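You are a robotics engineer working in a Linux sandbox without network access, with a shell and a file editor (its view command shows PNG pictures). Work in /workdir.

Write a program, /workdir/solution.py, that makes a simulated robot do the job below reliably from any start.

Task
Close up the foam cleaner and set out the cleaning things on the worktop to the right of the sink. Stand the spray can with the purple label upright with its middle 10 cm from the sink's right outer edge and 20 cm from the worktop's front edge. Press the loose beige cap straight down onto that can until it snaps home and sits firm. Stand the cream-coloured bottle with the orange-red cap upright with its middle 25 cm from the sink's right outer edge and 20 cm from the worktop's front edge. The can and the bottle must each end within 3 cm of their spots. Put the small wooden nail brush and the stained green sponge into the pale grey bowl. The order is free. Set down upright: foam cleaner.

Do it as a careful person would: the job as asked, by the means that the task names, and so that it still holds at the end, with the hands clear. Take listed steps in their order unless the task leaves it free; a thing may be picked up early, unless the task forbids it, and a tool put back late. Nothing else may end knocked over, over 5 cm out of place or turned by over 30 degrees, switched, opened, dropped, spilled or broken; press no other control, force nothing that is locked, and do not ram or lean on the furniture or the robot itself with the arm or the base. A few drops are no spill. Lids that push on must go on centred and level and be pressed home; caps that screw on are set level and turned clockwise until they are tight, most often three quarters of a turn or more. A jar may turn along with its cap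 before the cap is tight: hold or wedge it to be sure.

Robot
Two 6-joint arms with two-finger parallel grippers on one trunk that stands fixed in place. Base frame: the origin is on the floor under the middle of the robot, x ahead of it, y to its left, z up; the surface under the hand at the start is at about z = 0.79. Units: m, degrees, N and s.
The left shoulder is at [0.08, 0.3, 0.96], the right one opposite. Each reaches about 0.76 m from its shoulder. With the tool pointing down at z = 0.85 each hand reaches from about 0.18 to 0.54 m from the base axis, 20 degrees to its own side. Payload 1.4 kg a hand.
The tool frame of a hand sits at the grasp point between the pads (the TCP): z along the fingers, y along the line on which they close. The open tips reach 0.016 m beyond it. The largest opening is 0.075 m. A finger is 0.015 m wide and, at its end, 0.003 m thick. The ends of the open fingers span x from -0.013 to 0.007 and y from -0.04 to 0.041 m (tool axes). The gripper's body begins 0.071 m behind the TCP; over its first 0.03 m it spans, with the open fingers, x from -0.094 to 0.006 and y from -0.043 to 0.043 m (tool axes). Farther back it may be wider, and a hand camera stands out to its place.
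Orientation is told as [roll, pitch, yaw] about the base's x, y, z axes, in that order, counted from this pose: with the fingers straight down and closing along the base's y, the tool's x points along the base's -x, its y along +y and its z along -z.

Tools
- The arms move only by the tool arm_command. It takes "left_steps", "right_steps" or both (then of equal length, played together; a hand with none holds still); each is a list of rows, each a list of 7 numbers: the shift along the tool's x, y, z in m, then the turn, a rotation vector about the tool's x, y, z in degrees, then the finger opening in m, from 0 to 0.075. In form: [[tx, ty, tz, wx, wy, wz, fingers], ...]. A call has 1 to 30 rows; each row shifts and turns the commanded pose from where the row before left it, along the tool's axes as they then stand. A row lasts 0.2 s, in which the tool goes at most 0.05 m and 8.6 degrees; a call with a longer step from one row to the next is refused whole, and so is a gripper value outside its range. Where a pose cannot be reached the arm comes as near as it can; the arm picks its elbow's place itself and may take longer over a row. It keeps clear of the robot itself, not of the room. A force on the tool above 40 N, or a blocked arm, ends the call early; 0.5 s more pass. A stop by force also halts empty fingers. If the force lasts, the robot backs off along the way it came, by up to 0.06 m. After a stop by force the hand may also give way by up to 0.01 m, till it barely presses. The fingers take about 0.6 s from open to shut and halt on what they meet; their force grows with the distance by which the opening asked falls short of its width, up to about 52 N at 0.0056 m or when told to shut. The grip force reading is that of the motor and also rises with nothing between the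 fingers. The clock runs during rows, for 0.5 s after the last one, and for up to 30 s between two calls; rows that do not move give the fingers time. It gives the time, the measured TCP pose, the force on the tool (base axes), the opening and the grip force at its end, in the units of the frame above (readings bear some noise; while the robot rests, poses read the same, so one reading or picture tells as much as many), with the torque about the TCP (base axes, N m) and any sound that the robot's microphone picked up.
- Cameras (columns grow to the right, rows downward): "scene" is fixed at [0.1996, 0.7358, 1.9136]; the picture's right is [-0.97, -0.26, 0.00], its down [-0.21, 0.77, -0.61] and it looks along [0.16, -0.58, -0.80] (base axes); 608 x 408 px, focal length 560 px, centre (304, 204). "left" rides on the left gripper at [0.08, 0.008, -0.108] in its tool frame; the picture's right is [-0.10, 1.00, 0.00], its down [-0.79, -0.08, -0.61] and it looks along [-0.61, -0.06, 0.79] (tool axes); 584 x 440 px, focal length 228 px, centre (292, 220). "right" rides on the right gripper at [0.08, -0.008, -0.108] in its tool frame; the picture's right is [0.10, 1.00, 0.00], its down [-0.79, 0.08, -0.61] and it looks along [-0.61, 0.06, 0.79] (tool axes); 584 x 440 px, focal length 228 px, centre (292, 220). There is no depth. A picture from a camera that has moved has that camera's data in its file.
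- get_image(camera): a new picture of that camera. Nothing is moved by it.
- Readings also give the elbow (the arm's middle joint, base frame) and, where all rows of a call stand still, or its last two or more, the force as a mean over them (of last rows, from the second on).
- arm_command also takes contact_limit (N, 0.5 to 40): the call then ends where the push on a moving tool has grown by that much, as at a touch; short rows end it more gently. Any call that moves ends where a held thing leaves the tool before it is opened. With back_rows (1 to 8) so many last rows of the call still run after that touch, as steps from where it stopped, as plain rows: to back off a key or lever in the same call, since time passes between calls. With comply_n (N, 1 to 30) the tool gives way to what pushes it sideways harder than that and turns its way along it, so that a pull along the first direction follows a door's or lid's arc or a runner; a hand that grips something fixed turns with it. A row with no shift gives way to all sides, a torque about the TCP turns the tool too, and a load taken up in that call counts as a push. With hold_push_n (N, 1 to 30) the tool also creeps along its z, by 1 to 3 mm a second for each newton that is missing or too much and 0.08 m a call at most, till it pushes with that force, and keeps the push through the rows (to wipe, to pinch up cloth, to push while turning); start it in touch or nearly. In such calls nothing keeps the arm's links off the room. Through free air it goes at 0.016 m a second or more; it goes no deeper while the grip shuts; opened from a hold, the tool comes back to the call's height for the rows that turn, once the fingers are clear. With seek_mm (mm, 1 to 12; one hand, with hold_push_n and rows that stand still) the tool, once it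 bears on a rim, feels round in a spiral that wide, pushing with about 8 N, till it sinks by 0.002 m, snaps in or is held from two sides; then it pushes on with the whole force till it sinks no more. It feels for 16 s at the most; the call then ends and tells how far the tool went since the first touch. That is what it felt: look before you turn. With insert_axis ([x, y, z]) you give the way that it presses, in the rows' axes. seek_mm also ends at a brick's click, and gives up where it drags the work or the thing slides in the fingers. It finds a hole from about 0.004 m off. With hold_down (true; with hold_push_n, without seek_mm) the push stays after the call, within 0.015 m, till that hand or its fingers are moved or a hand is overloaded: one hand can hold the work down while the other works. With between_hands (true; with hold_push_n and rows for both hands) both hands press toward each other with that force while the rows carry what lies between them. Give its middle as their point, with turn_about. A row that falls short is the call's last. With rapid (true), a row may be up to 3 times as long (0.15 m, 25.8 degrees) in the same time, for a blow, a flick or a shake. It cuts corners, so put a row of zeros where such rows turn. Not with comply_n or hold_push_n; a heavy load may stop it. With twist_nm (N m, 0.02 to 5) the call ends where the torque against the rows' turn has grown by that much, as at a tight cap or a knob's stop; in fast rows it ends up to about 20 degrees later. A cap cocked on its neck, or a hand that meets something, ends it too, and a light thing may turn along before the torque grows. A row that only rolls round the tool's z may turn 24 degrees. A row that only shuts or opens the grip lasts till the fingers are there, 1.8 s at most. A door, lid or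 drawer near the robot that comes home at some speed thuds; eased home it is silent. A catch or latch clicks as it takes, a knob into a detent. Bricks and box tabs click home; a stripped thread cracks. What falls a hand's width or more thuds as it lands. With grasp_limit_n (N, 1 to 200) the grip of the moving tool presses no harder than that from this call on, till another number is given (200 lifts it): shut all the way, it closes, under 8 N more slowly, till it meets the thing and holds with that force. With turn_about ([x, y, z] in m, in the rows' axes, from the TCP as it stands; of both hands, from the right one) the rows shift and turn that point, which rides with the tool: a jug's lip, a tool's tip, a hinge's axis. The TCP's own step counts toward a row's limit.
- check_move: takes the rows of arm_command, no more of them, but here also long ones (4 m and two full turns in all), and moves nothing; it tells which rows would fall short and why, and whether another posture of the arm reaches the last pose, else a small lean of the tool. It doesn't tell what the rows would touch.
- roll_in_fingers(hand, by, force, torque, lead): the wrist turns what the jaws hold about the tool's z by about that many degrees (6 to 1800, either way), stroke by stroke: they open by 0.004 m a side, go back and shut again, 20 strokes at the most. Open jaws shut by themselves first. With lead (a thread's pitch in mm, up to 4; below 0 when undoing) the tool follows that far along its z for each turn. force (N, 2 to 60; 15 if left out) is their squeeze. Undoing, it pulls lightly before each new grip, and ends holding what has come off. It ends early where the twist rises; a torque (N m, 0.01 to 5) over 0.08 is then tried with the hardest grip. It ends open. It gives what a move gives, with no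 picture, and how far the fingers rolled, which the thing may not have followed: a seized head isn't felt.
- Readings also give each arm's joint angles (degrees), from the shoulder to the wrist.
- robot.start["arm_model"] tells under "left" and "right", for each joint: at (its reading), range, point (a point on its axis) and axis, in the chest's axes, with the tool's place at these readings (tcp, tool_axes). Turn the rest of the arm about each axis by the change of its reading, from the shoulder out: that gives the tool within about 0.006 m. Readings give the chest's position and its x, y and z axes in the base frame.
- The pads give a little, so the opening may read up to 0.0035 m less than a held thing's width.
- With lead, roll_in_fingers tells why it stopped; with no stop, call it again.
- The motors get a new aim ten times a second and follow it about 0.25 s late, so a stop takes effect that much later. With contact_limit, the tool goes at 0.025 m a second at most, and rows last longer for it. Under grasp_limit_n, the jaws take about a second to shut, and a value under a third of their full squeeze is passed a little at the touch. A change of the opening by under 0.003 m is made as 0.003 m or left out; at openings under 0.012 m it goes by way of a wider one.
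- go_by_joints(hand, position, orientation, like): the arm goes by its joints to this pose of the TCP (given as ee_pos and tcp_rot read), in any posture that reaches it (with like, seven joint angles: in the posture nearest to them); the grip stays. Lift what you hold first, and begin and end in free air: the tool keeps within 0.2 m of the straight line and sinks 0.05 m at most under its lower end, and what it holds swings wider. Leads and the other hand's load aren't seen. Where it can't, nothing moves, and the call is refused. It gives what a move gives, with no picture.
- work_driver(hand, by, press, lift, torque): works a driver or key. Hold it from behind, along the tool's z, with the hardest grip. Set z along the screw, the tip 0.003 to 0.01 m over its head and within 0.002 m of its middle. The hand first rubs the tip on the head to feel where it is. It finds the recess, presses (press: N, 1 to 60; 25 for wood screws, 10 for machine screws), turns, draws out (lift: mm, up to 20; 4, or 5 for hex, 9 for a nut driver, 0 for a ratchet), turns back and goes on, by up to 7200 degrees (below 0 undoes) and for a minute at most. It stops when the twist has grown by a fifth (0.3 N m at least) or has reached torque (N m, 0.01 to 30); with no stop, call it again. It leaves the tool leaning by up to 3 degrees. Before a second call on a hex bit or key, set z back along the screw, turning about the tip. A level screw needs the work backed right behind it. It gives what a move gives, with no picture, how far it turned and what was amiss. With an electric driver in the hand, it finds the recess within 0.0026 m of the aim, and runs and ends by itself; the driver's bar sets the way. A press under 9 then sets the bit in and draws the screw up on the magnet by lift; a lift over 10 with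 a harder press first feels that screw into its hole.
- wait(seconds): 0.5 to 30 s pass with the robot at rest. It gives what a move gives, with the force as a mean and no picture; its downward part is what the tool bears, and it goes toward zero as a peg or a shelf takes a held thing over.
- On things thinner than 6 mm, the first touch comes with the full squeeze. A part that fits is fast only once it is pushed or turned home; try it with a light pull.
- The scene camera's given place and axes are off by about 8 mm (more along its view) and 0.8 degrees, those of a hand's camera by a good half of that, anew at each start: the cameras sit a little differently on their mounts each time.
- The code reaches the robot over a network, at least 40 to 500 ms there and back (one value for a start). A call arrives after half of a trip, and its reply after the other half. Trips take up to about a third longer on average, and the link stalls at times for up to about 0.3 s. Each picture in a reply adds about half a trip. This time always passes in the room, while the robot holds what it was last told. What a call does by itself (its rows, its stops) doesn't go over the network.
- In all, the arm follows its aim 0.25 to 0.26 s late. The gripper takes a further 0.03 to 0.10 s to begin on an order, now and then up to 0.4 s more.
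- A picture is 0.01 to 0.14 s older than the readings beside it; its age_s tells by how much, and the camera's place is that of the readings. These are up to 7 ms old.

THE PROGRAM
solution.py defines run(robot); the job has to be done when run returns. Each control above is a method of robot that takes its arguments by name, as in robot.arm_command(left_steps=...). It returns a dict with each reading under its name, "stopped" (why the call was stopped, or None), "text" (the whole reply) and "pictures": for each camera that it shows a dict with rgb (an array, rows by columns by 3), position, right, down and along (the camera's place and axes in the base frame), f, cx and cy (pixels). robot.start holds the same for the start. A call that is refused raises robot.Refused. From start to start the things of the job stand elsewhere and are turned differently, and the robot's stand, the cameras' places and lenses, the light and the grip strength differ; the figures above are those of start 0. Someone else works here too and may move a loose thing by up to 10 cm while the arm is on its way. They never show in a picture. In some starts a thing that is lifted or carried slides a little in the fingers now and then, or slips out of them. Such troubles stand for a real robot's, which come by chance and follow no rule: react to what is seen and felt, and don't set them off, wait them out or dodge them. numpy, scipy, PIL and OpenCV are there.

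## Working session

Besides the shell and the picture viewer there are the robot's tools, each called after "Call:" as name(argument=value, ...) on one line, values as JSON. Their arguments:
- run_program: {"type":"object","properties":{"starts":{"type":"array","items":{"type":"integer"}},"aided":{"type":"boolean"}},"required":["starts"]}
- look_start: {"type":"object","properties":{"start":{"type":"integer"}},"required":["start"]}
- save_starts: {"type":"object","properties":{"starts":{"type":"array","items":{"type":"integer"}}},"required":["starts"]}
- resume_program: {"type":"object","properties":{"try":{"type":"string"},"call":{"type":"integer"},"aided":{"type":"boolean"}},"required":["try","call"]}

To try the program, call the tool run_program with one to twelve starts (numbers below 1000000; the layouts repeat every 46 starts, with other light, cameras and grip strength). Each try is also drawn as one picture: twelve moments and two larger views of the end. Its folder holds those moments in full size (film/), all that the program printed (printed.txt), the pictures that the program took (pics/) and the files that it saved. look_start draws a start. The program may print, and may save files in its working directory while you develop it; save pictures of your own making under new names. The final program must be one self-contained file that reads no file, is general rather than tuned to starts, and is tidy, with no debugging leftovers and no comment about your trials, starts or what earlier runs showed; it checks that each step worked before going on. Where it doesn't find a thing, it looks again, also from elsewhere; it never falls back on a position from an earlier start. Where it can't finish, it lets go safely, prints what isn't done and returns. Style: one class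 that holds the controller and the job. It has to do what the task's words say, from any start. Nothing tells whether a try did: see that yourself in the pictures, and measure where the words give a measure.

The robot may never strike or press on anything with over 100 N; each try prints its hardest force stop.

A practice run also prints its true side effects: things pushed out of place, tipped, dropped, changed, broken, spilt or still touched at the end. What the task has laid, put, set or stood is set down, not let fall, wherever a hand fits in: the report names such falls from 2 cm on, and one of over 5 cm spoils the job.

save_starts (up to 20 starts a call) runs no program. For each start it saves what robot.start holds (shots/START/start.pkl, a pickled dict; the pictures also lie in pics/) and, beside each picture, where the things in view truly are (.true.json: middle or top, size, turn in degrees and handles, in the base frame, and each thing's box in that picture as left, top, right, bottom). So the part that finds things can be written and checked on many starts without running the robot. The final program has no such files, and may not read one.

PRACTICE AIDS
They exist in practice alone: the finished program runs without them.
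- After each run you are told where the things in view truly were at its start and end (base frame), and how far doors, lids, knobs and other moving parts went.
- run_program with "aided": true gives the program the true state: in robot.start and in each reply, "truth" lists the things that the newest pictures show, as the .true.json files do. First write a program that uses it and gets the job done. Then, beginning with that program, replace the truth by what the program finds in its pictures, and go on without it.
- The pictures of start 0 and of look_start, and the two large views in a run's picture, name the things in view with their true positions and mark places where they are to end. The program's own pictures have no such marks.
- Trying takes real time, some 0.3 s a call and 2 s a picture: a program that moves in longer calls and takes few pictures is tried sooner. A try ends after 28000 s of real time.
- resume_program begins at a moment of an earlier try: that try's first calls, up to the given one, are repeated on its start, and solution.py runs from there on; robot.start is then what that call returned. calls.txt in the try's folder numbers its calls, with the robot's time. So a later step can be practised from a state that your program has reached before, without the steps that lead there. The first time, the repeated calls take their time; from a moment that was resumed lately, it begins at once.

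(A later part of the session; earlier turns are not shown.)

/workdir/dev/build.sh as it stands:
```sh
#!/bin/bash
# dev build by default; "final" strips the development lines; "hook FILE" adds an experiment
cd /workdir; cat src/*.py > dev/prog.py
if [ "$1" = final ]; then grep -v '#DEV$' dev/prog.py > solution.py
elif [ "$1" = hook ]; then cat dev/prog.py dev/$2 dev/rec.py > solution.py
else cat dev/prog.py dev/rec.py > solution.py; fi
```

```bash
cd /workdir; diff -r src dev/src_v6 && echo same; bash dev/build.sh final; python3 -m py_compile solution.py && echo compiled; wc solution.py; awk 'length>110' solution.py | wc -l; grep -n -i -E "DEV|self\.note|open\(|pickle|imwrite|trial|earlier run" solution.py | head; sed -n 1,480p solution.py
```

```text
same
compiled
 1782 10157 89441 solution.py
0
"""Close the foam cleaner and set out the cleaning things beside the sink.

The arms' readings are off by degrees, so the program first matches the grain of the
worktop and the wall between its pictures and works out each arm's true geometry from
that. Things are then found by colour and fitted by their outlines, and every move is
checked against what stands around. Lengths are in metres and angles in degrees.
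"""
import collections
import contextlib
import itertools
from types import SimpleNamespace as Record

import cv2
import numpy as np
from scipy.spatial.transform import Rotation

TOP = 0.79
UP = np.array([0.0, 0.0, 1.0])
OPEN = 0.075
APPROACH = 0.08
BRUSHING = -0.002

# Where things are to stand, from the corner of the front edge and the sink's right edge.
SPOTS = {"can": np.array([0.20, -0.10]), "bottle": np.array([0.20, -0.25])}
ON_SPOT = 0.018
TRIES = 6

# The arms.
SIDE = {"left": 1.0, "right": -1.0}
UPPER_ARM, FOREARM, WRIST, SHOULDER, ELBOW_BEND = 0.264, 0.25225, 0.074, 0.02, 13.76
TOOL = np.array([0.044, 0.0, 0.1663])
JOINT_RANGE = np.array([[-148, -88, ELBOW_BEND, -88, -88, -118], [148, 118, 175, 88, 88, 118]])
JOINT_GIVE = np.degrees(1 / np.array([80.0, 80.0, 80.0, 10.0, 10.0, 10.0]))
JOINT_LAG = np.array([0.2, 0.5, 0.4, 0.4, 0.28, 0.26])
# An arm that stands still under a greater load counts as blocked.
STANDING_LOAD = 3.7
UNREAD_GIVE = np.array([0.06, 0.1, 0.4])
POINTING_DOWN = np.diag([-1.0, 1.0, -1.0])
CAMERA_PLACE = {hand: np.array([0.08, 0.008 * side, -0.1076]) for hand, side in SIDE.items()}
CAMERA_AXES = {
    "left": Rotation.from_rotvec([-28.42, -31.36, 91.76], degrees=True).as_matrix(),
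    "right": Rotation.from_rotvec([-30.56, -27.73, 81.10], degrees=True).as_matrix(),
}
# An arm's errors: joint zeros, shift and tilt of its base, unread give of three joints per
# N m, shift and turn of its camera.
ERROR_MEAN = np.r_[np.zeros(11), UNREAD_GIVE, np.zeros(6)]
ERROR_SPREAD = np.array([2.0] * 6 + [0.008] * 3 + [0.7] * 2 + [0.04, 0.08, 0.2]
                        + [0.004] * 3 + [0.35] * 3)
ARM_PLAY = np.array([0.0006] * 3 + [np.radians(0.15)] * 3)
SCENE_PLAY = np.array([0.008] * 3 + [np.radians(0.7)] * 3)

# Fitting outlines.
FIT_STEPS = 7
COLOUR_NOISE = np.array([0.02, 0.02, 0.07], np.float32)
STEP_FILTER = np.array([[-0.15, -0.35, -0.5, 0, 0.5, 0.35, 0.15]], np.float32)
PLAIN_CONTRAST = 0.3
SURE = 0.85

# The first round of pictures: hand, place, heading, pitch and roll.
SURVEY = [
    ("left", (0.33, 0.30, 1.00), 0, 75, 0), ("right", (0.33, -0.30, 1.00), 0, 75, 0),
    ("left", (0.28, 0.24, 1.04), -45, 66, 10), ("right", (0.29, -0.42, 1.04), -20, 70, 0),
    ("left", (0.27, 0.16, 1.04), -30, 72, 25), ("right", (0.27, -0.18, 1.04), 25, 70, -25),
    ("left", (0.37, 0.14, 1.06), -32, 50, 0), ("right", (0.37, -0.14, 1.06), 32, 50, 0),
    ("left", (0.45, 0.17, 1.10), -5, 30, 0), ("right", (0.47, -0.19, 1.10), 5, 30, 0),
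]


def turn(axis, degrees):
    """Rotation matrices about the x (0), y (1) or z (2) axis."""
    angle = np.radians(degrees)
    matrix = np.zeros(np.shape(angle) + (3, 3))
    a, b = (axis + 1) % 3, (axis + 2) % 3
    matrix[..., axis, axis] = 1
    matrix[..., a, a] = matrix[..., b, b] = np.cos(angle)
    matrix[..., b, a] = np.sin(angle)
    matrix[..., a, b] = -np.sin(angle)
    return matrix


def spin(vector):
    """Rotation matrices of rotation vectors in radians."""
    return Rotation.from_rotvec(vector).as_matrix()


def spin_of(matrix):
    return Rotation.from_matrix(matrix).as_rotvec()


def aim(heading, pitch, roll=0.0):
    """Tool axes for fingers that point along a heading and by pitch below the level."""
    return turn(2, heading) @ turn(1, np.asarray(pitch) - 90.0) @ POINTING_DOWN @ turn(2, roll)


def arm_base(hand):
    return np.array([0.06, 0.3 * SIDE[hand], 0.96])


def forward(hand, q):
    """Tool axes and the places of shoulder, elbow, both wrist joints and the TCP."""
    axes = turn(2, q[..., 0])
    places = [arm_base(hand) + axes[..., 0] * SHOULDER]
    pitch = np.cumsum(q[..., 1:4], axis=-1)
    for k, (length, bend) in enumerate([(UPPER_ARM, 0), (FOREARM, ELBOW_BEND), (WRIST, 0)]):
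        places.append(places[-1] + (axes @ turn(1, pitch[..., k] - bend))[..., 2] * length)
    axes = axes @ turn(1, pitch[..., 2]) @ turn(0, q[..., 4]) @ turn(2, q[..., 5])
    return axes, np.stack(places + [places[-1] + axes @ TOOL], axis=-2)


def inverse(hand, place, axes):
    """Joint angles for tool poses, and how much reach is left there."""
    wrist = place - axes @ TOOL - arm_base(hand)
    q1 = np.degrees(np.arctan2(wrist[..., 1], wrist[..., 0]))
    local = turn(2, -q1) @ axes
    q5 = -np.degrees(np.arcsin(np.clip(local[..., 1, 2], -1, 1)))
    pitch = (np.degrees(np.arctan2(local[..., 0, 2], local[..., 2, 2])) + 60) % 360 - 60
    rest = turn(0, -q5) @ turn(1, -pitch) @ local
    q6 = np.degrees(np.arctan2(rest[..., 1, 0], rest[..., 0, 0]))
    out = np.hypot(wrist[..., 0], wrist[..., 1]) - SHOULDER - WRIST * np.sin(np.radians(pitch))
    up = wrist[..., 2] - WRIST * np.cos(np.radians(pitch))
    span = np.hypot(out, up)
    bend = np.arccos(np.clip(
        (span ** 2 - UPPER_ARM ** 2 - FOREARM ** 2) / (2 * UPPER_ARM * FOREARM), -1, 1))
    q2 = np.degrees(np.arctan2(out, up)
                    - np.arctan2(FOREARM * np.sin(bend), UPPER_ARM + FOREARM * np.cos(bend)))
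    q3 = np.degrees(bend) + ELBOW_BEND
    return np.stack([q1, q2, q3, pitch - q2 - q3, q5, q6], axis=-1), UPPER_ARM + FOREARM - span


def sag(hand, q, error, load):
    """How far the three pitch joints give, unread, under the arm's own weight and a load."""
    axes, places = forward(hand, q)
    outward = turn(2, q[..., 0])[..., 0]
    out = np.einsum("...kj,...j->...k", places, outward)
    gripper = out[..., 3] + 0.06 * (axes[..., 2] * outward).sum(-1)
    middles = np.concatenate([(out[..., :3] + out[..., 1:4]) / 2, gripper[..., None]], axis=-1)
    weights = 9.81 * np.array([1.2, 1.0, 0.4, 0.9])
    return np.stack([error[11 + k] * (middles[..., k:] - out[..., k:k + 1]) @ weights[k:]
                     + UNREAD_GIVE[k] * load * (out[..., 4] - out[..., k]) for k in range(3)], axis=-1)


def lift_per_newton(hand, q):
    """How far ahead of the joints their aims must lie to bear a newton at the TCP."""
    heights = forward(hand, q[..., None, :] + np.eye(7, 6) * 0.01)[1][..., 4, 2]
    return (heights[..., :6] - heights[..., 6:]) / np.radians(0.01) * JOINT_GIVE


def true_tool(hand, q, error, load=0.0):
    """Where the tool truly is when the joints read q."""
    angles = q + error[:6]
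    angles[..., 1:4] += sag(hand, q, error, load)
    axes, places = forward(hand, angles)
    tilt, base = turn(0, error[9]) @ turn(1, error[10]), arm_base(hand)
    return base + error[6:9] + (places[..., 4, :] - base) @ tilt.T, tilt @ axes


def true_joints(hand, place, axes, error, load=0.0):
    """What the joints have to read for a true tool pose, and the leeway left to the arm."""
    tilt, base = turn(0, error[9]) @ turn(1, error[10]), arm_base(hand)
    angles, reach = inverse(hand, base + (place - base - error[6:9]) @ tilt, tilt.T @ axes)
    q = angles - error[:6]
    for _ in range(2):
        q[..., 1:4] = (angles - error[:6])[..., 1:4] - sag(hand, q, error, load)
    free = np.minimum(q - JOINT_RANGE[0], JOINT_RANGE[1] - q).min(axis=-1)
    return q, np.minimum(reach, 0.002 * free)


def camera_mount(hand, error):
    return CAMERA_PLACE[hand] + error[14:17], spin(np.radians(error[17:20])) @ CAMERA_AXES[hand]


def true_camera(hand, q, error, load=0.0):
    place, axes = true_tool(hand, q, error, load)
    offset, mount = camera_mount(hand, error)
    return place + axes @ offset, axes @ mount


def pose_gap(pose, other):
    return np.concatenate([pose[0] - other[0], spin_of(pose[1] @ other[1].T)])


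def project(view, points):
    """Pixels and depths of points in a view."""
    local = (points - view.place) @ view.axes
    depth = local[..., 2]
    return local[..., :2] / np.maximum(depth, 1e-3)[..., None] * view.f + view.centre, depth


def paint(mask, view, points, value=0, rim=1):
    """Fill the convex outline that points have in a view into a mask, with a rim of pixels."""
    pixels, depth = project(view, points)
    if (depth > 0.01).sum() > 2:
        shape = cv2.convexHull(np.clip(pixels[depth > 0.01], -5000, 5000).astype(np.int32))
        cv2.polylines(cv2.fillConvexPoly(mask, shape, value), [shape], True, value, rim)


def rays(view, pixels):
    flat = (pixels - view.centre) / view.f
    return np.concatenate([flat, np.ones(flat.shape[:-1] + (1,))], axis=-1) @ view.axes.T


def sheet(corner, across, down, width, height, cell):
    """A rectangle in space, divided into cells like a picture."""
    return Record(corner=np.array(corner, float), steps=np.array([across, down], float) * cell,
                  normal=np.cross(across, down).astype(float), cell=cell,
                  size=(round(width / cell), round(height / cell)))


def rectify(view, image, plane, blend=cv2.INTER_LINEAR):
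    """Throw one of a view's images onto a sheet."""
    local = view.axes.T @ np.column_stack([*plane.steps, plane.corner - view.place])
    lens = np.array([[view.f, 0, view.centre[0]], [0, view.f, view.centre[1]], [0, 0, 1]])
    flat = cv2.warpPerspective(image, lens @ local, plane.size, flags=blend | cv2.WARP_INVERSE_MAP)
    flat[local[2, 0] * np.arange(plane.size[0]) + local[2, 1] * np.arange(plane.size[1])[:, None]
         + local[2, 2] < 0.02] = 0
    return flat


def blur(image, sigma):
    return cv2.GaussianBlur(image, (0, 0), sigma)


def sample(image, pixels):
    """Bilinear values of an image at an array of pixels (rows by columns by 2)."""
    return cv2.remap(image, pixels.astype(np.float32), None, cv2.INTER_LINEAR)


def step_in(profile, width):
    """Where a profile rises most from one stretch of that width to the next."""
    rise = np.convolve(profile, np.repeat([1.0, -1.0], width), "valid")
    return rise.argmax() + width - 0.5


def altered(record, **changes):
    return Record(**{**vars(record), **changes})


def better_half(values):
    return np.sort(values)[len(values) // 2:].mean()


def unit(vectors):
    return vectors / np.maximum(np.linalg.norm(vectors, axis=-1, keepdims=True), 1e-9)


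def heading_of(vector):
    return np.degrees(np.arctan2(vector[..., 1], vector[..., 0]))


def tilt_of(axes):
    return np.degrees(np.arccos(np.clip(axes[..., 2, 2], -1, 1)))


def compose(pose, inner):
    """The pose of something that is given in the frame of another pose."""
    return pose[0] + (pose[1] @ inner[0][..., None])[..., 0], pose[1] @ inner[1]


def invert(pose):
    return -(pose[1].mT @ pose[0][..., None])[..., 0], pose[1].mT


def backed(pose, back=0.0, up=0.0):
    """A tool pose drawn back along the fingers and raised."""
    return pose[0] - back * pose[1][..., 2] + up * UP, pose[1]


def route(start, goal, bends, share):
    """Poses at shares of the way from start to goal, bent by waves in place, heading and pitch."""
    waves = np.sin(np.pi * share[:, None] * np.arange(1, bends.shape[-2] + 1)) @ bends
    axes = spin(share[:, None] * spin_of(goal[1] @ start[1].T)) @ start[1]
    return (start[0] + share[:, None] * (goal[0] - start[0]) + waves[..., :3],
            turn(2, waves[..., 3]) @ axes @ turn(1, waves[..., 4]))


def eased(count):
    """Shares of a way that begin and end gently."""
    return (1 - np.cos(np.linspace(0, np.pi, count + 1)[1:])) / 2


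def strides(places, axes):
    """The effort of each step of a route, counting six millimetres for a degree."""
    cosine = ((axes[..., 1:, :, :] * axes[..., :-1, :, :]).sum(axis=(-1, -2)) - 1) / 2
    return np.hypot(np.linalg.norm(np.diff(places, axis=-2), axis=-1),
                    0.006 * np.degrees(np.arccos(np.clip(cosine, -1, 1))))


def distances(points, blocks):
    """Distance of points from the nearest of some upright blocks (see block)."""
    def outside(a, b):
        within = np.minimum(np.maximum(a, b), 0)
        return np.sqrt(np.maximum(a, 0) ** 2 + np.maximum(b, 0) ** 2) + within

    x, y, z = (points[..., k].astype(np.float32) for k in range(3))
    nearest = np.full(x.shape, np.inf, np.float32)
    for mx, my, low, high, length, width, corner, heading in blocks.astype(np.float32):
        cos, sin = np.cos(np.radians(heading)), np.sin(np.radians(heading))
        flat = outside(np.abs((x - mx) * cos + (y - my) * sin) - (length / 2 - corner),
                       np.abs((y - my) * cos - (x - mx) * sin) - (width / 2 - corner)) - corner
        nearest = np.minimum(nearest, outside(flat, np.maximum(low - z, z - high)))
    return nearest


def gripper_parts(opening):
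    """Convex pieces of the gripper in the tool's axes, as its own camera sees them."""
    gap = opening / 2
    finger = np.array([[0.003, gap, 0.017], [-0.008, gap, 0.017], [0.003, gap + 0.003, 0.017],
                       [0.007, gap, -0.06], [0.007, gap + 0.028, -0.055], [-0.05, gap, -0.045],
                       [-0.05, gap + 0.028, -0.055], [-0.09, gap, -0.07]])
    rail = np.array(list(itertools.product([-0.085, 0.007], [-0.055, 0.055], [-0.07, -0.08])))
    motor = np.array(list(itertools.product([-0.085, 0.0], [-0.04, 0.04], [-0.08, -0.12])))
    return finger, finger * [1, -1, 1], rail, motor


def hand_spheres(opening):
    """Spheres (x, y, z, radius) that cover the hand, in the tool's axes."""
    finger = np.array([[-0.003, 0.001, 0.012, 0.005], [-0.005, 0.003, -0.003, 0.007],
                       [-0.003, 0.007, -0.022, 0.01], [-0.02, 0.007, -0.024, 0.01],
                       [-0.006, 0.012, -0.042, 0.013], [-0.034, 0.012, -0.044, 0.013],
                       [-0.007, 0.016, -0.058, 0.014], [-0.04, 0.016, -0.06, 0.014],
                       [-0.072, 0.012, -0.062, 0.014]]) + [0, opening / 2, 0, 0]
    rail = [[x, y, -0.086, 0.02] for x in (-0.012, -0.044, -0.076) for y in (-0.026, 0, 0.026)]
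    motor = [[-0.044, 0, -0.12, 0.038], [-0.044, 0, -0.165, 0.042]]
    camera = [[0.01, 0, -0.125, 0.01], [0.045, 0, -0.122, 0.01], [0.086, 0, -0.116, 0.024]]
    return np.vstack([finger, finger * [1, -1, 1, 1], rail, motor, camera])


# Spheres along the arm: shares of the five joint places, and the radius.
ARM_SPHERES = np.array([[1 - t, t, 0, 0, 0, 0.045] for t in (0.25, 0.5, 0.75, 1)]
                       + [[0, 1 - t, t, 0, 0, 0.042] for t in (0.2, 0.4, 0.6, 0.8, 1)]
                       + [[0, 0, 0.5, 0.5, 0, 0.045]])


def loop(height, length, width=None, corner=None, count=32):
    """Points round a level rectangle with rounded corners; a circle if only a length is given."""
    width = length if width is None else width
    corner = width / 2 if corner is None else corner
    angle = (np.arange(count) + 0.5) * 2 * np.pi / count
    way = np.column_stack([np.cos(angle), np.sin(angle)])
    flat = np.sign(way) * [length / 2 - corner, width / 2 - corner] + corner * way
    return np.column_stack([flat, np.full(count, height)])


def hull(*loops):
    return np.vstack(loops)


def block(low, high, length, width=None, corner=0.0, at=(0.0, 0.0), heading=0.0):
    """An upright block with rounded corners; a cylinder if only a length is given."""
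    if width is None:
        width, corner = length, length / 2
    return [*at, low, high, length, width, corner, heading]


def placed(blocks, place, heading):
    blocks = np.array(blocks)
    blocks[:, :2] = blocks[:, :2] @ turn(2, heading)[:2, :2].T + place[:2]
    return blocks + [0, 0, place[2], place[2], 0, 0, 0, heading]


# Colours as redness, blueness and brightness against the worktop, and their spread.
PURPLE = (0.38, 0.5, -0.6), (0.11, 0.16, 0.6)
ORANGE_RED = (0.53, -0.1, -0.42), (0.09, 0.08, 0.4)
BEIGE = (0.005, -0.082, 0.15), (0.022, 0.022, 0.3)
WOOD = (0.178, -0.24, 0.0), (0.035, 0.045, 0.4)
SHADED_WOOD = (0.16, -0.2, -0.3), (0.045, 0.055, 0.45)
OLIVE = (0.0, -0.46, -0.5), (0.05, 0.08, 0.5)
GREEN = (-0.43, -0.12, -0.65), (0.1, 0.09, 0.5)
PALE_GREY = (-0.023, 0.042, 0.24), (0.02, 0.022, 0.22)
DARK_BROWN = (0.2, -0.09, -1.0), (0.07, 0.08, 0.25)

# How high the cap's foot is on the can; its place and tilt when it hangs askew on the button.
CAP_SEAT = 0.13
CAP_ASKEW = np.array([0.007, 0.0, 0.136]), 23
# The bowl's width at four heights.
BOWL_WALL = np.array([[0.004, 0.063], [0.02, 0.107], [0.04, 0.136], [0.068, 0.148]])


def gripped(heights, pitches, width, force, weight, shifts=(0.0,), leans=(0,), along=None, at=(0, 0),
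            rise=0.0, looks=(APPROACH, 0.035, 0.0), tracking=(0.0003,)):
    """The ways to grip a thing.

    Along is the fingers' heading on it, unless any will do. Rise is the share of the way in and
    out that goes straight down and up instead of along the fingers, and looks are the distances
    on that way from which the thing shows well. If it shows well in the fingers, tracking gives the
    steps by which it is fitted there.
    """
    return Record(heights=heights, pitches=pitches, width=width, force=force, weight=weight, shifts=shifts,
                  leans=leans, along=along, at=np.r_[at, 0], rise=rise, looks=looks, tracking=tracking,
                  opening=np.clip(width + 0.02, 0.03, OPEN))


def drawn_off(grip, pose, distance):
    """A tool pose on the way to or from a grip."""
    return backed(pose, distance * (1 - grip.rise), distance * grip.rise)


def kind_of(colour, patch, radius, ring, contrast, outlines, blocks, bands=(), turns=(), span=0.9, grip=None):
    """A kind of thing, about the middle of its foot.

    It is found, up to span from the sink, by a patch of its colour and at the given turns on that
    patch (none if it is round), and fitted by the outlines of convex pieces and by bands on its
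    near side, which show with the given contrast. The blocks are the room that it takes.
    """
    return Record(colour=colour, patch=patch, radius=radius, ring=ring, contrast=contrast, turns=turns,
                  span=span, outlines=outlines, bands=bands, blocks=blocks, grip=grip)


def rolled_over(kind, roll, colour, patch):
    """A kind of block-shaped thing as it lies after it has fallen and rolled about its length."""
    _, _, _, height, length, width, *_ = kind.blocks[0]
    axes = turn(0, roll)
    place = -axes @ (height / 2 * UP)
    length, width, height = np.abs(axes) @ [length, width, height]
    grip = gripped((height - 0.011,), kind.grip.pitches, width, kind.grip.force, kind.grip.weight,
                   tracking=(), **LENGTHWISE)
    return kind_of(colour, patch, kind.radius, kind.ring, kind.contrast,
                   [place + height / 2 * UP + outline @ axes.T for outline in kind.outlines],
                   [block(0, height, length, width)], turns=(0, 180), grip=grip)


def thing_at(name, kind, place, axes):
    return Record(name=name, kind=kind, place=place, axes=axes)


def points_of(thing):
    return thing.place + hull(*thing.kind.outlines) @ thing.axes.T


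def levelled(thing):
    """A level stand-in for a thing that lies askew, to be gripped at its middle without more looks."""
    grip, half = thing.kind.grip, thing.kind.blocks[0][3] / 2 * UP
    grip = altered(grip, looks=(), tracking=(), opening=min(grip.width + 0.026, OPEN))
    return thing_at(thing.name, altered(thing.kind, grip=grip),
                    thing.place + thing.axes @ half - half, turn(2, heading_of(thing.axes[:, 0])))


LENGTHWISE = dict(shifts=(0.0, -0.012, 0.012, -0.024, 0.024), leans=(0, -10, 10, -20, 20), along=0)
KINDS = {
    "can": kind_of(
        PURPLE, patch=(0, 0, 0.112), radius=0.02, ring=0.06, contrast=0.4,
        outlines=[hull(loop(0.003, 0.062), loop(0.126, 0.062)),
                  hull(loop(0.126, 0.062), loop(0.15, 0.028)),
                  hull(loop(0.152, 0.015), loop(0.168, 0.015))],
        bands=[loop(0.016, 0.062), loop(0.098, 0.062)],
        blocks=[block(0, 0.128, 0.062), block(0.128, 0.142, 0.05), block(0.142, 0.17, 0.028)],
        grip=gripped((0.09, 0.105), (45, 37, 30, 22, 15, 8), 0.062, 45, 3.2, shifts=(0.0, -0.008))),
    "capped can": kind_of(
        PURPLE, patch=(0, 0, 0.112), radius=0.02, ring=0.06, contrast=0.4,
        outlines=[hull(loop(0.003, 0.062), loop(CAP_SEAT + 0.0445, 0.061)), loop(CAP_SEAT + 0.0445, 0.06)],
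        bands=[loop(0.016, 0.062), loop(0.098, 0.062), loop(0.126, 0.062)],
        blocks=[block(0, CAP_SEAT + 0.046, 0.062)],
        grip=gripped((0.09, 0.105), (37, 30, 22, 15), 0.062, 45, 3.3)),
    "cap": kind_of(
        BEIGE, patch=(0, 0, 0.042), radius=0.022, ring=0.04, contrast=0.28,
        outlines=[hull(loop(0, 0.061), loop(0.0445, 0.06)), loop(0.0445, 0.06)],
        blocks=[block(0, 0.046, 0.061)],
        grip=gripped((0.029,), (70, 62, 55, 48), 0.061, 3, 0.1, tracking=(0.001, 0.0003))),
    "bottle": kind_of(
        ORANGE_RED, patch=(0, 0, 0.232), radius=0.01, ring=0.024, contrast=0.38, turns=range(0, 180, 30),
        outlines=[hull(loop(0.221, 0.031), loop(0.244, 0.031)),
                  hull(*(loop(z, 0.081) * [1, 0.62, 1] for z in (0, 0.06, 0.1, 0.14, 0.178)),
                       loop(0.215, 0.029))],
        blocks=[block(0, 0.182, 0.08, 0.046, 0.022), block(0.182, 0.2, 0.066, 0.04, 0.019),
                block(0.2, 0.214, 0.044, 0.034, 0.017), block(0.214, 0.244, 0.031)],
        grip=gripped((0.228,), (30, 22, 15, 9, 3), 0.03, 45, 4.4, tracking=())),
    "brush": kind_of(
        WOOD, patch=(0, 0, 0.03), radius=0.018, ring=0.03, contrast=0.41, turns=(0,),
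        outlines=[hull(loop(0.016, 0.095, 0.036, 0.013), loop(0.031, 0.095, 0.036, 0.013),
                       loop(0.034, 0.089, 0.03, 0.013))],
        blocks=[block(0, 0.034, 0.095, 0.036, 0.012)],
        grip=gripped((0.026,), (80, 70, 60, 50), 0.036, 25, 0.4, **LENGTHWISE)),
    "sponge": kind_of(
        GREEN, patch=(0, 0, 0.031), radius=0.028, ring=0.05, contrast=0.42, turns=(0,),
        outlines=[hull(loop(0.001, 0.097, 0.061, 0.005), loop(0.031, 0.097, 0.061, 0.005))],
        blocks=[block(0, 0.034, 0.097, 0.061, 0.005)],
        grip=gripped((0.023,), (80, 70, 60, 50), 0.06, 10, 0.2, tracking=(), **LENGTHWISE)),
    "bowl": kind_of(
        PALE_GREY, patch=(0, 0, 0.066), radius=0.06, ring=0.136, contrast=0.32,
        outlines=[loop(*BOWL_WALL[-1]), hull(*(loop(*ring) for ring in BOWL_WALL))],
```

```bash
cd /workdir; sed -n 480,1000p solution.py
```

```text
        outlines=[loop(*BOWL_WALL[-1]), hull(*(loop(*ring) for ring in BOWL_WALL))],
        blocks=[block(0, 0.068, 0.15)]),
    "holder": kind_of(
        DARK_BROWN, patch=(0.068, 0, 0.2), radius=0.015, ring=0.024, contrast=0.4,
        turns=range(0, 360, 30), span=0.42,
        outlines=[hull(loop(0, 0.096, 0.076, 0.002), loop(0.15, 0.096, 0.076, 0.002)),
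                  loop(0.15, 0.096, 0.076, 0.002)],
        blocks=[block(0, 0.105, 0.096, 0.076), block(0, 0.15, 0.048, 0.076, at=(0.024, 0)),
                block(0, 0.15, 0.002, 0.076, at=(-0.047, 0)), block(0, 0.15, 0.096, 0.002, at=(0, 0.037)),
                block(0, 0.15, 0.096, 0.002, at=(0, -0.037)), block(0.15, 0.19, 0.03, 0.056, at=(0.052, 0)),
                block(0.19, 0.228, 0.03, 0.056, at=(0.069, 0))],
        grip=gripped((0.139,), (42, 36, 30), 0.002, 45, 2.5, shifts=(0.0, 0.008), along=90, at=(-0.047, 0),
                     rise=0.65, looks=(APPROACH,), tracking=())),
}
FALLEN = {
    "brush": [rolled_over(KINDS["brush"], 90, SHADED_WOOD, (0, -0.008, 0.026)),
              rolled_over(KINDS["brush"], 180, SHADED_WOOD, (0, 0, 0.008))],
    "sponge": [rolled_over(KINDS["sponge"], 90, OLIVE, (0, 0.005, 0.05)),
               rolled_over(KINDS["sponge"], 180, OLIVE, (0, 0, 0.03))],
}
# Where the foot of a thing may be that has fallen into the bowl or onto its rim, and its slope.
BOWL_RESTS = [((0, 0, 0.02), 0), ((0.02, 0, 0.028), 22), ((0.042, 0, 0.04), 45), ((0, 0.06, 0.068), 0)]
ALL_ROUND = turn(2, np.arange(0, 360, 30))

# Room to keep out of, from the corner of the front edge and the sink's right edge: the wall
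# with its kerb, the sink, the taps, and what is stored along the wall.
WORKTOP_DEPTH = 0.578
KEEP_OUT = [
    block(0, 1.2, 0.2, 3.0, at=(WORKTOP_DEPTH + 0.1, 0)),
    block(0, 0.11, 0.2, 3.0, at=(WORKTOP_DEPTH + 0.078, 0)),
    block(0, 0.075, 0.36, 0.5, at=(0.3, 0.31)),
    block(0, 0.4, 0.3, 0.18, at=(0.43, 0.39)),
    block(0, 0.08, 0.055, at=(0.508, 0.062)),
    block(0, 0.33, 0.024, at=(0.508, 0.062)),
    block(0.23, 0.335, 0.17, 0.026, 0.01, at=(0.44, 0.09), heading=157),
    block(0, 0.24, 0.02, at=(0.373, 0.119)),
    block(0, 0.2, 0.046, 0.08, 0.022, at=(0.527, -0.046)),
    block(0.2, 0.254, 0.034, at=(0.527, -0.046)),
    block(0, 0.37, 0.12, at=(0.503, -0.472)),
]
# Where to look, from that corner, for a thing that has not been seen.
HIDING_PLACES = [(0.5, -0.2, 0.1), (0.33, -0.12, 0.06), (0.12, -0.2, 0.04), (0.25, -0.5, 0.04),
                 (0.5, -0.12, 0.12)]
ROBOT_BODY = np.array([block(0, 0.81, 0.32, 1.2)]
                      + [block(0, 1.1, 0.09, at=arm_base(hand)[:2]) for hand in SIDE])
EDGE_ROUNDING = np.array([0.003, -0.002, 0.0])


class CleaningJob:
    """The controller of the two arms, and the job. What has not worked raises RuntimeError."""

    def __init__(self, robot):
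        self.robot = robot
        self.reading = robot.start
        self.arms = {
            hand: Record(hand=hand, error=ERROR_MEAN, mean=ERROR_MEAN,
                         certainty=np.diag(ERROR_SPREAD ** -2), command=self.read_pose(hand),
                         lead=np.zeros(6), trim=np.zeros(6), load=0.0, opening=OPEN, held=None)
            for hand in SIDE}
        for arm in self.arms.values():
            arm.aims, arm.goal = self.joints(arm), self.pose(arm)
        self.planes = {"top": sheet([0.84, 0.5, TOP], [0, -1, 0], [-1, 0, 0], 1.3, 0.64, 0.002)}
        self.map, self.scene_pose, self.white, self.corner = [], None, {}, None
        self.kinds, self.things = dict(KINDS), {}
        self.in_bowl, self.drops, self.holder_home = {}, collections.Counter(), None
        self.snapped = self.reviewed = False
        self.random = np.random.default_rng(0)


    def read_pose(self, hand):
        axes = Rotation.from_euler("xyz", self.reading[hand + "_tcp_rot"], degrees=True).as_matrix()
        return np.array(self.reading[hand + "_ee_pos"], float), axes @ POINTING_DOWN

    def joints(self, arm):
        return inverse(arm.hand, *self.read_pose(arm.hand))[0]

    def pose(self, arm):
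        """The true pose of an arm's tool."""
        return true_tool(arm.hand, self.joints(arm), arm.error, arm.load)

    def width(self, arm):
        return self.reading[arm.hand + "_grip_width"]

    def body(self, arm, q, opening):
        """Spheres that cover an arm and its hand."""
        joints = forward(arm.hand, q)[1]
        place, axes = true_tool(arm.hand, q, arm.error)
        hand = hand_spheres(opening)
        centres = ARM_SPHERES[:, :5] @ joints, place[..., None, :] + hand[:, :3] @ axes.mT
        return np.concatenate(centres, axis=-2), np.r_[ARM_SPHERES[:, 5], hand[:, 3]]

    # ------------------------------------------------------------------ pictures

    def look(self, name):
        """Take a picture and find out where its camera truly was."""
        view = self.make_view(name, self.robot.get_image(camera=name)["pictures"][name])
        if self.map and name != "scene" and abs(self.arms[name].load) < 1:
            self.locate(view)
        return view

    def make_view(self, name, picture):
        """Wrap a picture with the best guess of its camera's true pose."""
        view = Record(name=name, rgb=np.ascontiguousarray(picture["rgb"]), f=picture["f"],
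                      centre=np.array([picture["cx"], picture["cy"]]) - 0.5, grain={}, colours={})
        if name == "scene":
            u, _, vt = np.linalg.svd(np.column_stack([picture[k] for k in ("right", "down", "along")]))
            view.given = np.array(picture["position"], float), u @ vt
            view.place, view.axes = self.scene_pose or view.given
        else:
            arm = self.arms[name]
            view.q = self.joints(arm)
            view.place, view.axes = true_camera(name, view.q, arm.error, arm.load)
        view.clear = self.robot_mask(view)
        return view

    def robot_mask(self, view):
        """1 where no part of the robot hides the view."""
        clear = np.ones(view.rgb.shape[:2], np.uint8)
        for arm in self.arms.values():
            if arm.hand == view.name:
                place, axes = self.tool_in(view)
                for part in gripper_parts(self.width(arm)):
                    paint(clear, view, place + part @ axes.T)
            else:
                centres, radii = self.body(arm, self.joints(arm), OPEN)
                for pixel, depth, radius in zip(*project(view, centres), radii):
                    if depth > 0.04:
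                        size = (radius + 0.008) * view.f / depth
                        cv2.circle(clear, pixel.astype(int).tolist(), int(size), 0, -1)
        return cv2.erode(clear, np.ones((5, 5), np.uint8))

    def tool_in(self, view):
        """The true tool pose at the moment of a hand's picture."""
        mount = camera_mount(view.name, self.arms[view.name].error)
        return compose((view.place, view.axes), invert(mount))

    # --------------------------------------------------------------- calibration

    def grain(self, view, key):
        """The fine pattern of the worktop or wall as a view shows it, and where it is sharp."""
        plane = self.planes[key]
        grey = np.log(cv2.cvtColor(view.rgb, cv2.COLOR_RGB2GRAY).astype(np.float32) + 8)
        rows, columns = np.mgrid[:grey.shape[0], :grey.shape[1]]
        gap = (plane.corner - view.place) @ plane.normal
        steep = rays(view, np.stack([columns, rows], axis=-1)) @ plane.normal * np.sign(gap)
        sharp = steep > np.sqrt(abs(gap) / view.f / (3.5 * plane.cell))
        valid = rectify(view, view.clear * sharp, plane, cv2.INTER_NEAREST)
        image = blur(rectify(view, grey - np.median(grey), plane, cv2.INTER_CUBIC), 1.0)
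        image -= blur(image, 5)
        view.grain[key] = image / np.sqrt(blur(image * image, 8) + 0.004 ** 2), valid

    @staticmethod
    def keypoints(image, valid):
        sift = cv2.SIFT_create(contrastThreshold=0.02)
        grey = np.clip(image * 45 + 128, 0, 255).astype(np.uint8)
        found = {point.pt: point for point in sift.detect(grey, cv2.erode(valid, np.ones((7, 7))))}
        points = sorted(found.values(), key=lambda point: -point.response * point.size)[:2000]
        for point in points:
            point.angle = 0
        points, marks = sift.compute(grey, points)
        return np.array([point.pt for point in points], np.float32).reshape(-1, 2), marks

    @staticmethod
    def match_keypoints(first, second, reach=60):
        """Matching cells of two sheets that may be far out of register."""
        (a, marks_a), (b, marks_b) = first, second
        if min(len(a), len(b)) < 20:
            return None
        cost = (marks_a ** 2).sum(1)[:, None] + (marks_b ** 2).sum(1) - 2 * marks_a @ marks_b.T
        for axis in range(2):
            cost[np.abs(a[:, None, axis] - b[:, axis]) > reach] = np.inf
        own, partner = np.arange(len(a)), cost.argmin(axis=1)
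        best, mutual = cost[own, partner], cost.argmin(axis=0)[partner] == own
        cost[own, partner] = np.inf
        good = mutual & (best < 0.72 * cost.min(axis=1))
        if good.sum() < 16:
            return None
        a, b = a[good], b[partner[good]]
        fits = cv2.findHomography(a, b, cv2.RANSAC, 2.5)[1].ravel() > 0
        return (a[fits], b[fits]) if fits.sum() >= 16 else None

    @staticmethod
    def match_patches(first, second, reach=7, half=10, step=14):
        """Matching cells of two sheets that are nearly in register."""
        (image_a, valid_a), (image_b, valid_b) = first, second
        wide = half + reach
        both = cv2.erode(valid_a & valid_b, np.ones((2 * half + 1, 2 * half + 1)))
        pairs = []
        for y, x in np.argwhere(both[wide:-wide:step, wide:-wide:step]) * step + wide:
            score = cv2.matchTemplate(image_b[y - wide:y + wide + 1, x - wide:x + wide + 1],
                                      image_a[y - half:y + half + 1, x - half:x + half + 1],
                                      cv2.TM_CCOEFF_NORMED)
            _, peak, _, (u, v) = cv2.minMaxLoc(score)
            if peak < 0.6 or not (0 < u < 2 * reach and 0 < v < 2 * reach):
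                continue
            (nw, north, ne), (west, _, east), (sw, south, se) = score[v - 1:v + 2, u - 1:u + 2]
            gx, gy = (east - west) / 2, (south - north) / 2
            xx, yy, xy = 2 * peak - east - west, 2 * peak - north - south, (ne + sw - nw - se) / 4
            det = xx * yy - xy * xy
            if det > 0.02 * (xx + yy) > 0:
                pairs.append((x, y, x + u - reach + (yy * gx - xy * gy) / det,
                              y + v - reach + (xx * gy - xy * gx) / det))
        return np.hsplit(np.array(pairs), 2) if len(pairs) >= 6 else None

    def link(self, key, first, second, cells):
        plane = self.planes[key]
        a, b = (project(view, plane.corner + own @ plane.steps)[0]
                for view, own in zip((first, second), cells))
        return Record(key=key, first=first, second=second, a=a, b=b)

    def link_terms(self, link):
        """Weighted misfits of a link, with their slopes for both poses and the plane."""
        plane, first, second = self.planes[link.key], link.first, link.second
        ray = rays(first, link.a)
        steep = ray @ plane.normal
        depth = (plane.corner - first.place) @ plane.normal / steep
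        point = first.place + ray * depth[:, None]
        pixel, far = project(second, point)
        flat = (pixel - second.centre) / second.f
        by_point = (second.axes.T[:2] - flat[:, :, None] * second.axes.T[2]) \
            * (second.f / np.maximum(far, 0.02))[:, None, None]
        by_plane = by_point @ (ray / steep[:, None])[:, :, None]
        by_place = by_point - by_plane * plane.normal
        slopes = np.concatenate([
            by_place, np.cross((point - first.place)[:, None], by_place),
            -by_point, np.cross(by_point, (point - second.place)[:, None]),
            by_plane * (link.key == "wall")], axis=-1)
        stretch = by_place @ first.axes[:, :2] * (depth / first.f)[:, None, None]
        weight = np.linalg.inv(np.linalg.cholesky(np.eye(2) + stretch @ stretch.mT)) / 0.3
        return (weight @ (pixel - link.b)[:, :, None])[..., 0], weight @ slopes

    def pose_terms(self, view):
        """Weighted gap between a view's pose and the one the readings give, with slopes."""
        pose = view.place, view.axes
        if view.name == "scene":
            return pose_gap(pose, view.given) / SCENE_PLAY, np.diag(1 / SCENE_PLAY)
        error = self.arms[view.name].error
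        expected = true_camera(view.name, view.q, error)
        if not hasattr(view, "slopes"):
            view.slopes = np.column_stack([
                pose_gap(true_camera(view.name, view.q, error + step), expected) / step.sum()
                for step in np.diag(ERROR_SPREAD / 100)])
        return (pose_gap(pose, expected) / ARM_PLAY,
                np.hstack([np.eye(6), -view.slopes]) / ARM_PLAY[:, None])

    def adjust(self, views, links, rounds, lenient, free_wall=False):
        """Fit the views' poses and the arms' errors to the links; return the normal matrix."""
        count, width = 6 * len(views), len(ERROR_MEAN)
        slots = {id(view): 6 * k + np.arange(6) for k, view in enumerate(views)}
        slots.update({hand: count + width * k + np.arange(width) for k, hand in enumerate(SIDE)})
        wall = count + 2 * width
        fixed = np.full(6, wall + 1)
        for k in range(rounds):
            normal, pull = np.zeros((wall + 2, wall + 2)), np.zeros(wall + 2)

            def add(where, misfit, slopes):
                normal[np.ix_(where, where)] += slopes.T @ slopes
                pull[where] -= slopes.T @ misfit

            for link in links:
                misfit, slopes = self.link_terms(link)
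                size = np.linalg.norm(misfit, axis=1)
                trust = (1 + (size / max(1.2, lenient * 0.4 ** k)) ** 2) ** -0.5
                link.agreed = int((size < 2).sum())
                add(np.r_[slots.get(id(link.first), fixed), slots[id(link.second)],
                          wall if free_wall else wall + 1],
                    (misfit * trust[:, None]).ravel(), (slopes * trust[:, None, None]).reshape(-1, 13))
            for view in views:
                add(np.r_[slots[id(view)], slots.get(view.name, [])].astype(int),
                    *self.pose_terms(view))
            for hand, arm in self.arms.items():
                normal[np.ix_(slots[hand], slots[hand])] += arm.certainty
                pull[slots[hand]] += arm.certainty @ (arm.mean - arm.error)
            normal[wall, wall] += 1 / 0.05 ** 2
            step = np.linalg.solve(normal[:-1, :-1], pull[:-1])
            for view in views:
                view.place = view.place + step[slots[id(view)][:3]]
                view.axes = spin(step[slots[id(view)][3:]]) @ view.axes
            for hand, arm in self.arms.items():
                arm.error = arm.error + step[slots[hand]]
            if free_wall:
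                self.planes["wall"].corner += self.planes["wall"].normal * step[wall]
        return normal[:-1, :-1], slots

    def register(self, views, rounds):
        """Match the patterns between all pairs of views and adjust to them."""
        links = []
        for key in self.planes:
            for view in views:
                self.grain(view, key)
            for first, second in itertools.combinations(views, 2):
                cells = self.match_patches(first.grain[key], second.grain[key])
                if cells is not None:
                    links.append(self.link(key, first, second, cells))
        normal, slots = self.adjust(views, links, rounds, 20, free_wall="wall" in self.planes)
        return links, normal, slots

    def calibrate(self, views):
        """Work out the arms' errors from a round of views, which then serve as the map."""
        for view in views:
            self.grain(view, "top")
        marks = [self.keypoints(*view.grain["top"]) for view in views]
        links = []
        for i, j in itertools.combinations(range(len(views)), 2):
            cells = self.match_keypoints(marks[i], marks[j])
            if cells is not None:
                links.append(self.link("top", views[i], views[j], cells))
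        self.adjust(views, links, 8, 150)
        self.register(views, 5)
        self.find_white(views)
        self.find_edges(views)
        self.planes["wall"] = sheet([self.corner[0] + WORKTOP_DEPTH, self.corner[1] + 0.6, 1.5],
                                    [0, -1, 0], [0, 0, -1], 0.9, 0.66, 0.003)
        links, normal, slots = self.register(views, 6)
        self.find_edges(views)
        for hand, arm in self.arms.items():
            arm.mean, arm.certainty = arm.error, normal[np.ix_(slots[hand], slots[hand])]
        for view in views:
            view.agreed = sum(link.agreed for link in links
                              if view is link.first or view is link.second)
            if view.name == "scene":
                self.scene_pose = view.place, view.axes
        self.map = [view for view in views if view.agreed >= 60]
        for view, key in itertools.product(self.map, self.planes):
            self.grain(view, key)

    def locate(self, view):
        """Find a new hand view's true pose in the map, and learn more about its arm."""
        links = []
        for key in self.planes:
            self.grain(view, key)
            shared = [(view.grain[key][1] & known.grain[key][1]).sum() for known in self.map]
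            for k in np.argsort(shared)[-4:]:
                cells = self.match_patches(self.map[k].grain[key], view.grain[key])
                if cells is not None:
                    links.append(self.link(key, self.map[k], view, cells))
        normal, slots = self.adjust([view], links, 5, 20)
        arm, own = self.arms[view.name], np.ix_(slots[view.name], slots[view.name])
        arm.mean, arm.certainty = arm.error, np.linalg.inv(np.linalg.inv(normal)[own])

    # -------------------------------------------------------------------- seeing

    def find_white(self, views):
        """Take each camera's colour of the worktop as its neutral."""
        patch = sheet([0.6, -0.05, TOP], [0, -1, 0], [-1, 0, 0], 0.55, 0.3, 0.005)
        for name in {view.name for view in views}:
            seen = [rectify(view, blur(view.rgb, 2), patch)[rectify(view, view.clear, patch) > 0]
                    for view in views if view.name == name]
            self.white[name] = np.median(self.log_colour(np.concatenate(seen)), axis=0)

    @staticmethod
    def log_colour(rgb):
        """Redness, blueness and brightness, as logarithms."""
        red, green, blue = np.moveaxis(np.log(rgb.astype(np.float32) + 6), -1, 0)
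        return np.stack([red - green, blue - green, (red + green + blue) / 3], axis=-1)

    def colour(self, view):
        if "all" not in view.colours:
            view.colours["all"] = self.log_colour(view.rgb) - self.white[view.name]
        return view.colours["all"]

    def find_edges(self, views):
        """Find the worktop's front edge and the sink's right outer edge."""
        plane = sheet([0.1, -0.5, TOP], [0, 1, 0], [1, 0, 0], 1.0, 0.6, 0.002)
        layers = np.ma.masked_array(
            [rectify(view, self.colour(view), plane) for view in views],
            [np.dstack([rectify(view, view.clear, plane) == 0] * 3) for view in views])
        red, blue, bright = np.moveaxis(np.ma.median(layers, axis=0).filled(0), -1, 0)
        foreign = np.clip(np.hypot(red, blue) / 0.15 + np.maximum(-bright - 0.3, 0) / 0.4, 0, 1)
        front = step_in(-foreign.mean(axis=1), 8)
        rows = slice(int(front) + 65, int(front) + 130)
        side = step_in(np.clip(blue[rows] / 0.12, 0, 1).mean(axis=0), 25)
        self.corner = plane.corner + np.array([front, side, 0]) * plane.cell + EDGE_ROUNDING

    def likeness(self, view, colour):
        """How well each pixel of a view matches a colour, from 0 to 1."""
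        if colour not in view.colours:
            mean, spread = np.array(colour, np.float32)
            apart = (blur(self.colour(view), 0.8) - mean) / spread
            view.colours[colour] = np.exp(-0.25 * (apart ** 2).sum(axis=-1))
        return view.colours[colour]

    def tint(self, thing, views):
        """How well the better half of a thing's patch shows its colour in the better views."""
        kind = thing.kind
        patch = hull(loop(0, kind.ring), loop(0, 0.9 * kind.ring)) + kind.patch
        shares = []
        for view in views:
            pixels, depth = project(view, (thing.place + patch @ thing.axes.T)[None])
            seen = sample(view.clear, pixels) * (depth > 0.03)
            if seen.sum() >= 12:
                shares.append(better_half(sample(self.likeness(view, kind.colour), pixels)[seen > 0]))
        return better_half(shares) if shares else 0.0

    def sightings(self, name, kind, views):
        """The likeliest poses of a thing on the worktop, going by its colour alone."""
        plane = sheet(self.corner + [0, -kind.span, kind.patch[2]], [1, 0, 0], [0, 1, 0],
                      WORKTOP_DEPTH, kind.span + 0.06, 0.003)
        seen = [rectify(view, view.clear.astype(np.float32), plane) for view in views]
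        votes = sum(rectify(view, self.likeness(view, kind.colour), plane) * weight
                    for view, weight in zip(views, seen)) / (sum(seen) + 0.5)
        smooth = blur(votes, 0.6 * kind.radius / plane.cell)
        cells = np.moveaxis(np.mgrid[:votes.shape[0], :votes.shape[1]][::-1], 0, -1)
        for _ in range(4):
            _, peak, _, cell = cv2.minMaxLoc(smooth)
            apart = np.linalg.norm(cells - cell, axis=-1) * plane.cell
            blob = cells[(apart < 0.06) & (votes >= 0.7 * peak)]
            smooth[apart < kind.radius + 0.015] = 0
            if peak > 0.06 and len(blob) > 2:
                long_way = heading_of(np.linalg.eigh(np.cov(blob.T))[1][:, 1])
                for axes in turn(2, long_way + np.array(kind.turns or [0])):
                    place = plane.corner + np.array(cell) @ plane.steps - axes @ kind.patch
                    yield thing_at(name, kind, place, axes)

    def edge_profiles(self, view, points, moves, origin, near_side):
        """Contrast across the outline of a convex piece, and how the moves shift that outline."""
        pixels, depth = project(view, points)
        near = (depth > 0.02) & (np.abs(pixels - view.centre).max(axis=1) < 3 * view.f)
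        if near.sum() < 16:
            return None
        points, pixels, depth = points[near], pixels[near], depth[near]
        order = cv2.convexHull(pixels.astype(np.float32), returnPoints=False).ravel()
        order = np.r_[order, order[0]]
        along = np.r_[0, np.cumsum(np.linalg.norm(np.diff(pixels[order], axis=0), axis=1))]
        stations = np.arange(0.01, along[-1], max(4.0, along[-1] / 90))
        side = np.searchsorted(along, stations) - 1
        share = ((stations - along[side]) / np.diff(along)[side])[:, None]
        near, far = share / depth[order[side + 1], None], (1 - share) / depth[order[side], None]
        spots = (points[order[side + 1]] * near + points[order[side]] * far) / (near + far)
        tangent = unit(pixels[order[side + 1]] - pixels[order[side]])
        normal, at = tangent[:, ::-1] * [1, -1], project(view, spots)[0]
        shifts = np.column_stack([
            ((project(view, spots + move[:3] + np.cross(move[3:], spots - origin))[0] - at)
             * normal).sum(axis=1) for move in moves])
        reach = int(min(np.abs(shifts).sum(axis=1).max() * FIT_STEPS, 70)) + 6
        line = at[:, None] + np.arange(-reach, reach + 1)[:, None] * normal[:, None]
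        profile = sum(sample(self.colour(view), line + k * tangent[:, None])
                      for k in (-1.5, 0, 1.5)) / (3 * COLOUR_NOISE)
        step = np.linalg.norm(cv2.filter2D(profile, -1, STEP_FILTER), axis=-1)
        valid = cv2.erode(sample(view.clear, line), np.ones((1, 5), np.uint8))
        if near_side:
            valid[((spots - points.mean(axis=0)) * (view.place - spots)).sum(axis=1) < 0] = 0
        contrast = valid * (step / (step + 2) - PLAIN_CONTRAST)
        spread = max(0.4 * np.abs(shifts).mean(axis=0).max(), 0.1)
        return cv2.GaussianBlur(contrast, (0, 1), spread), valid, shifts

    def past_others(self, thing, view):
        """A view with all that is known to stand in front of a thing masked out."""
        def away(one):
            return np.linalg.norm((one.place - view.place)[:2])

        clear = view.clear.copy()
        for other in self.things.values():
            if other.name != thing.name and other.name != "bowl" and away(other) < away(thing) - 0.04:
                paint(clear, view, points_of(other), rim=5)
        return altered(view, clear=clear)

    def fit(self, thing, views, moves):
        """Shift a thing by multiples of the given moves till its outlines lie on edges."""
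        views = [self.past_others(thing, view) for view in views]
        grid = np.array(list(itertools.product(range(-FIT_STEPS, FIT_STEPS + 1), repeat=len(moves))))
        score, weight, count = -0.001 * (grid ** 2).sum(axis=1), np.zeros(len(grid)), 0
        kind = thing.kind
        pieces = [(outline, False) for outline in kind.outlines] + [(band, True) for band in kind.bands]
        for view, (piece, near_side) in itertools.product(views, pieces):
            points = thing.place + piece @ thing.axes.T
            profiles = self.edge_profiles(view, points, moves, thing.place, near_side)
            if profiles is not None:
                contrast, valid, shifts = profiles
                where = np.stack(np.broadcast_arrays(shifts @ grid.T + contrast.shape[1] // 2,
                                                     np.arange(len(shifts))[:, None]), axis=-1)
                score += sample(contrast, where).sum(axis=0)
                weight += sample(valid, where).sum(axis=0)
                count += len(shifts)
        best = score.argmax()
        move = grid[best] @ moves
        fitted = thing_at(thing.name, kind, thing.place + move[:3], spin(move[3:]) @ thing.axes)
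        fitted.support, fitted.contrast = score[best], score[best] / (weight[best] + 15)
        fitted.seen, fitted.tint = weight[best] / max(count, 1), self.tint(fitted, views)
        fitted.sureness = fitted.contrast / kind.contrast + 0.4 * fitted.tint
        return fitted

    def refine(self, thing, views, moves, steps):
        for step in steps:
            thing = self.fit(thing, views, moves * step)
        return thing

    def fit_standing(self, thing, views, steps=(0.0025, 0.001, 0.0004)):
        """Refine the pose of a thing that stands on a level surface."""
        moves = np.diag([1, 1, 0, 0, 0, 20.0])[[0, 1, 5] if thing.kind.turns else [0, 1]]
        return self.refine(thing, views, moves, steps)

    def fit_leaning(self, thing, views):
        """Refine the pose of a thing that may lie on or lean against another."""
        for step in (0.003, 0.002, 0.001, 0.0005):
            thing = self.fit(thing, views, step * np.eye(6)[:3])
            turns, foot = 20 * thing.axes.T, -thing.axes @ thing.kind.patch
            thing = self.fit(thing, views, step * np.hstack([np.cross(turns, foot), turns]))
        return thing

    def best_match(self, rough, views, leaning):
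        """The best of some roughly fitted poses of a thing, refined; None if none will do."""
        def merit(thing):
            return thing.support * thing.tint ** 0.5

        if not rough:
            return None
        rough = sorted(rough, key=merit, reverse=True)
        thing = self.fit_standing(rough[0], views)
        if leaning:
            tilted = [self.fit_leaning(seed, views) for seed in rough[:8]]
            tilted = max([thing, *filter(self.has_room, tilted)], key=merit)
            thing = tilted if merit(tilted) > 1.15 * merit(thing) else thing
        return thing if thing.sureness > 0.95 and thing.tint > 0.3 else None

    def search(self, name, views, fallen=()):
        """A thing on the worktop right of the sink, upright or as one of the fallen kinds, or None."""
        others = self.things_blocks(skip=[name])
        rough = [self.fit_standing(seed, views, (0.004, 0.002))
                 for kind in [self.kinds[name], *fallen] for seed in self.sightings(name, kind, views)]
        rough = [thing for thing in rough
```

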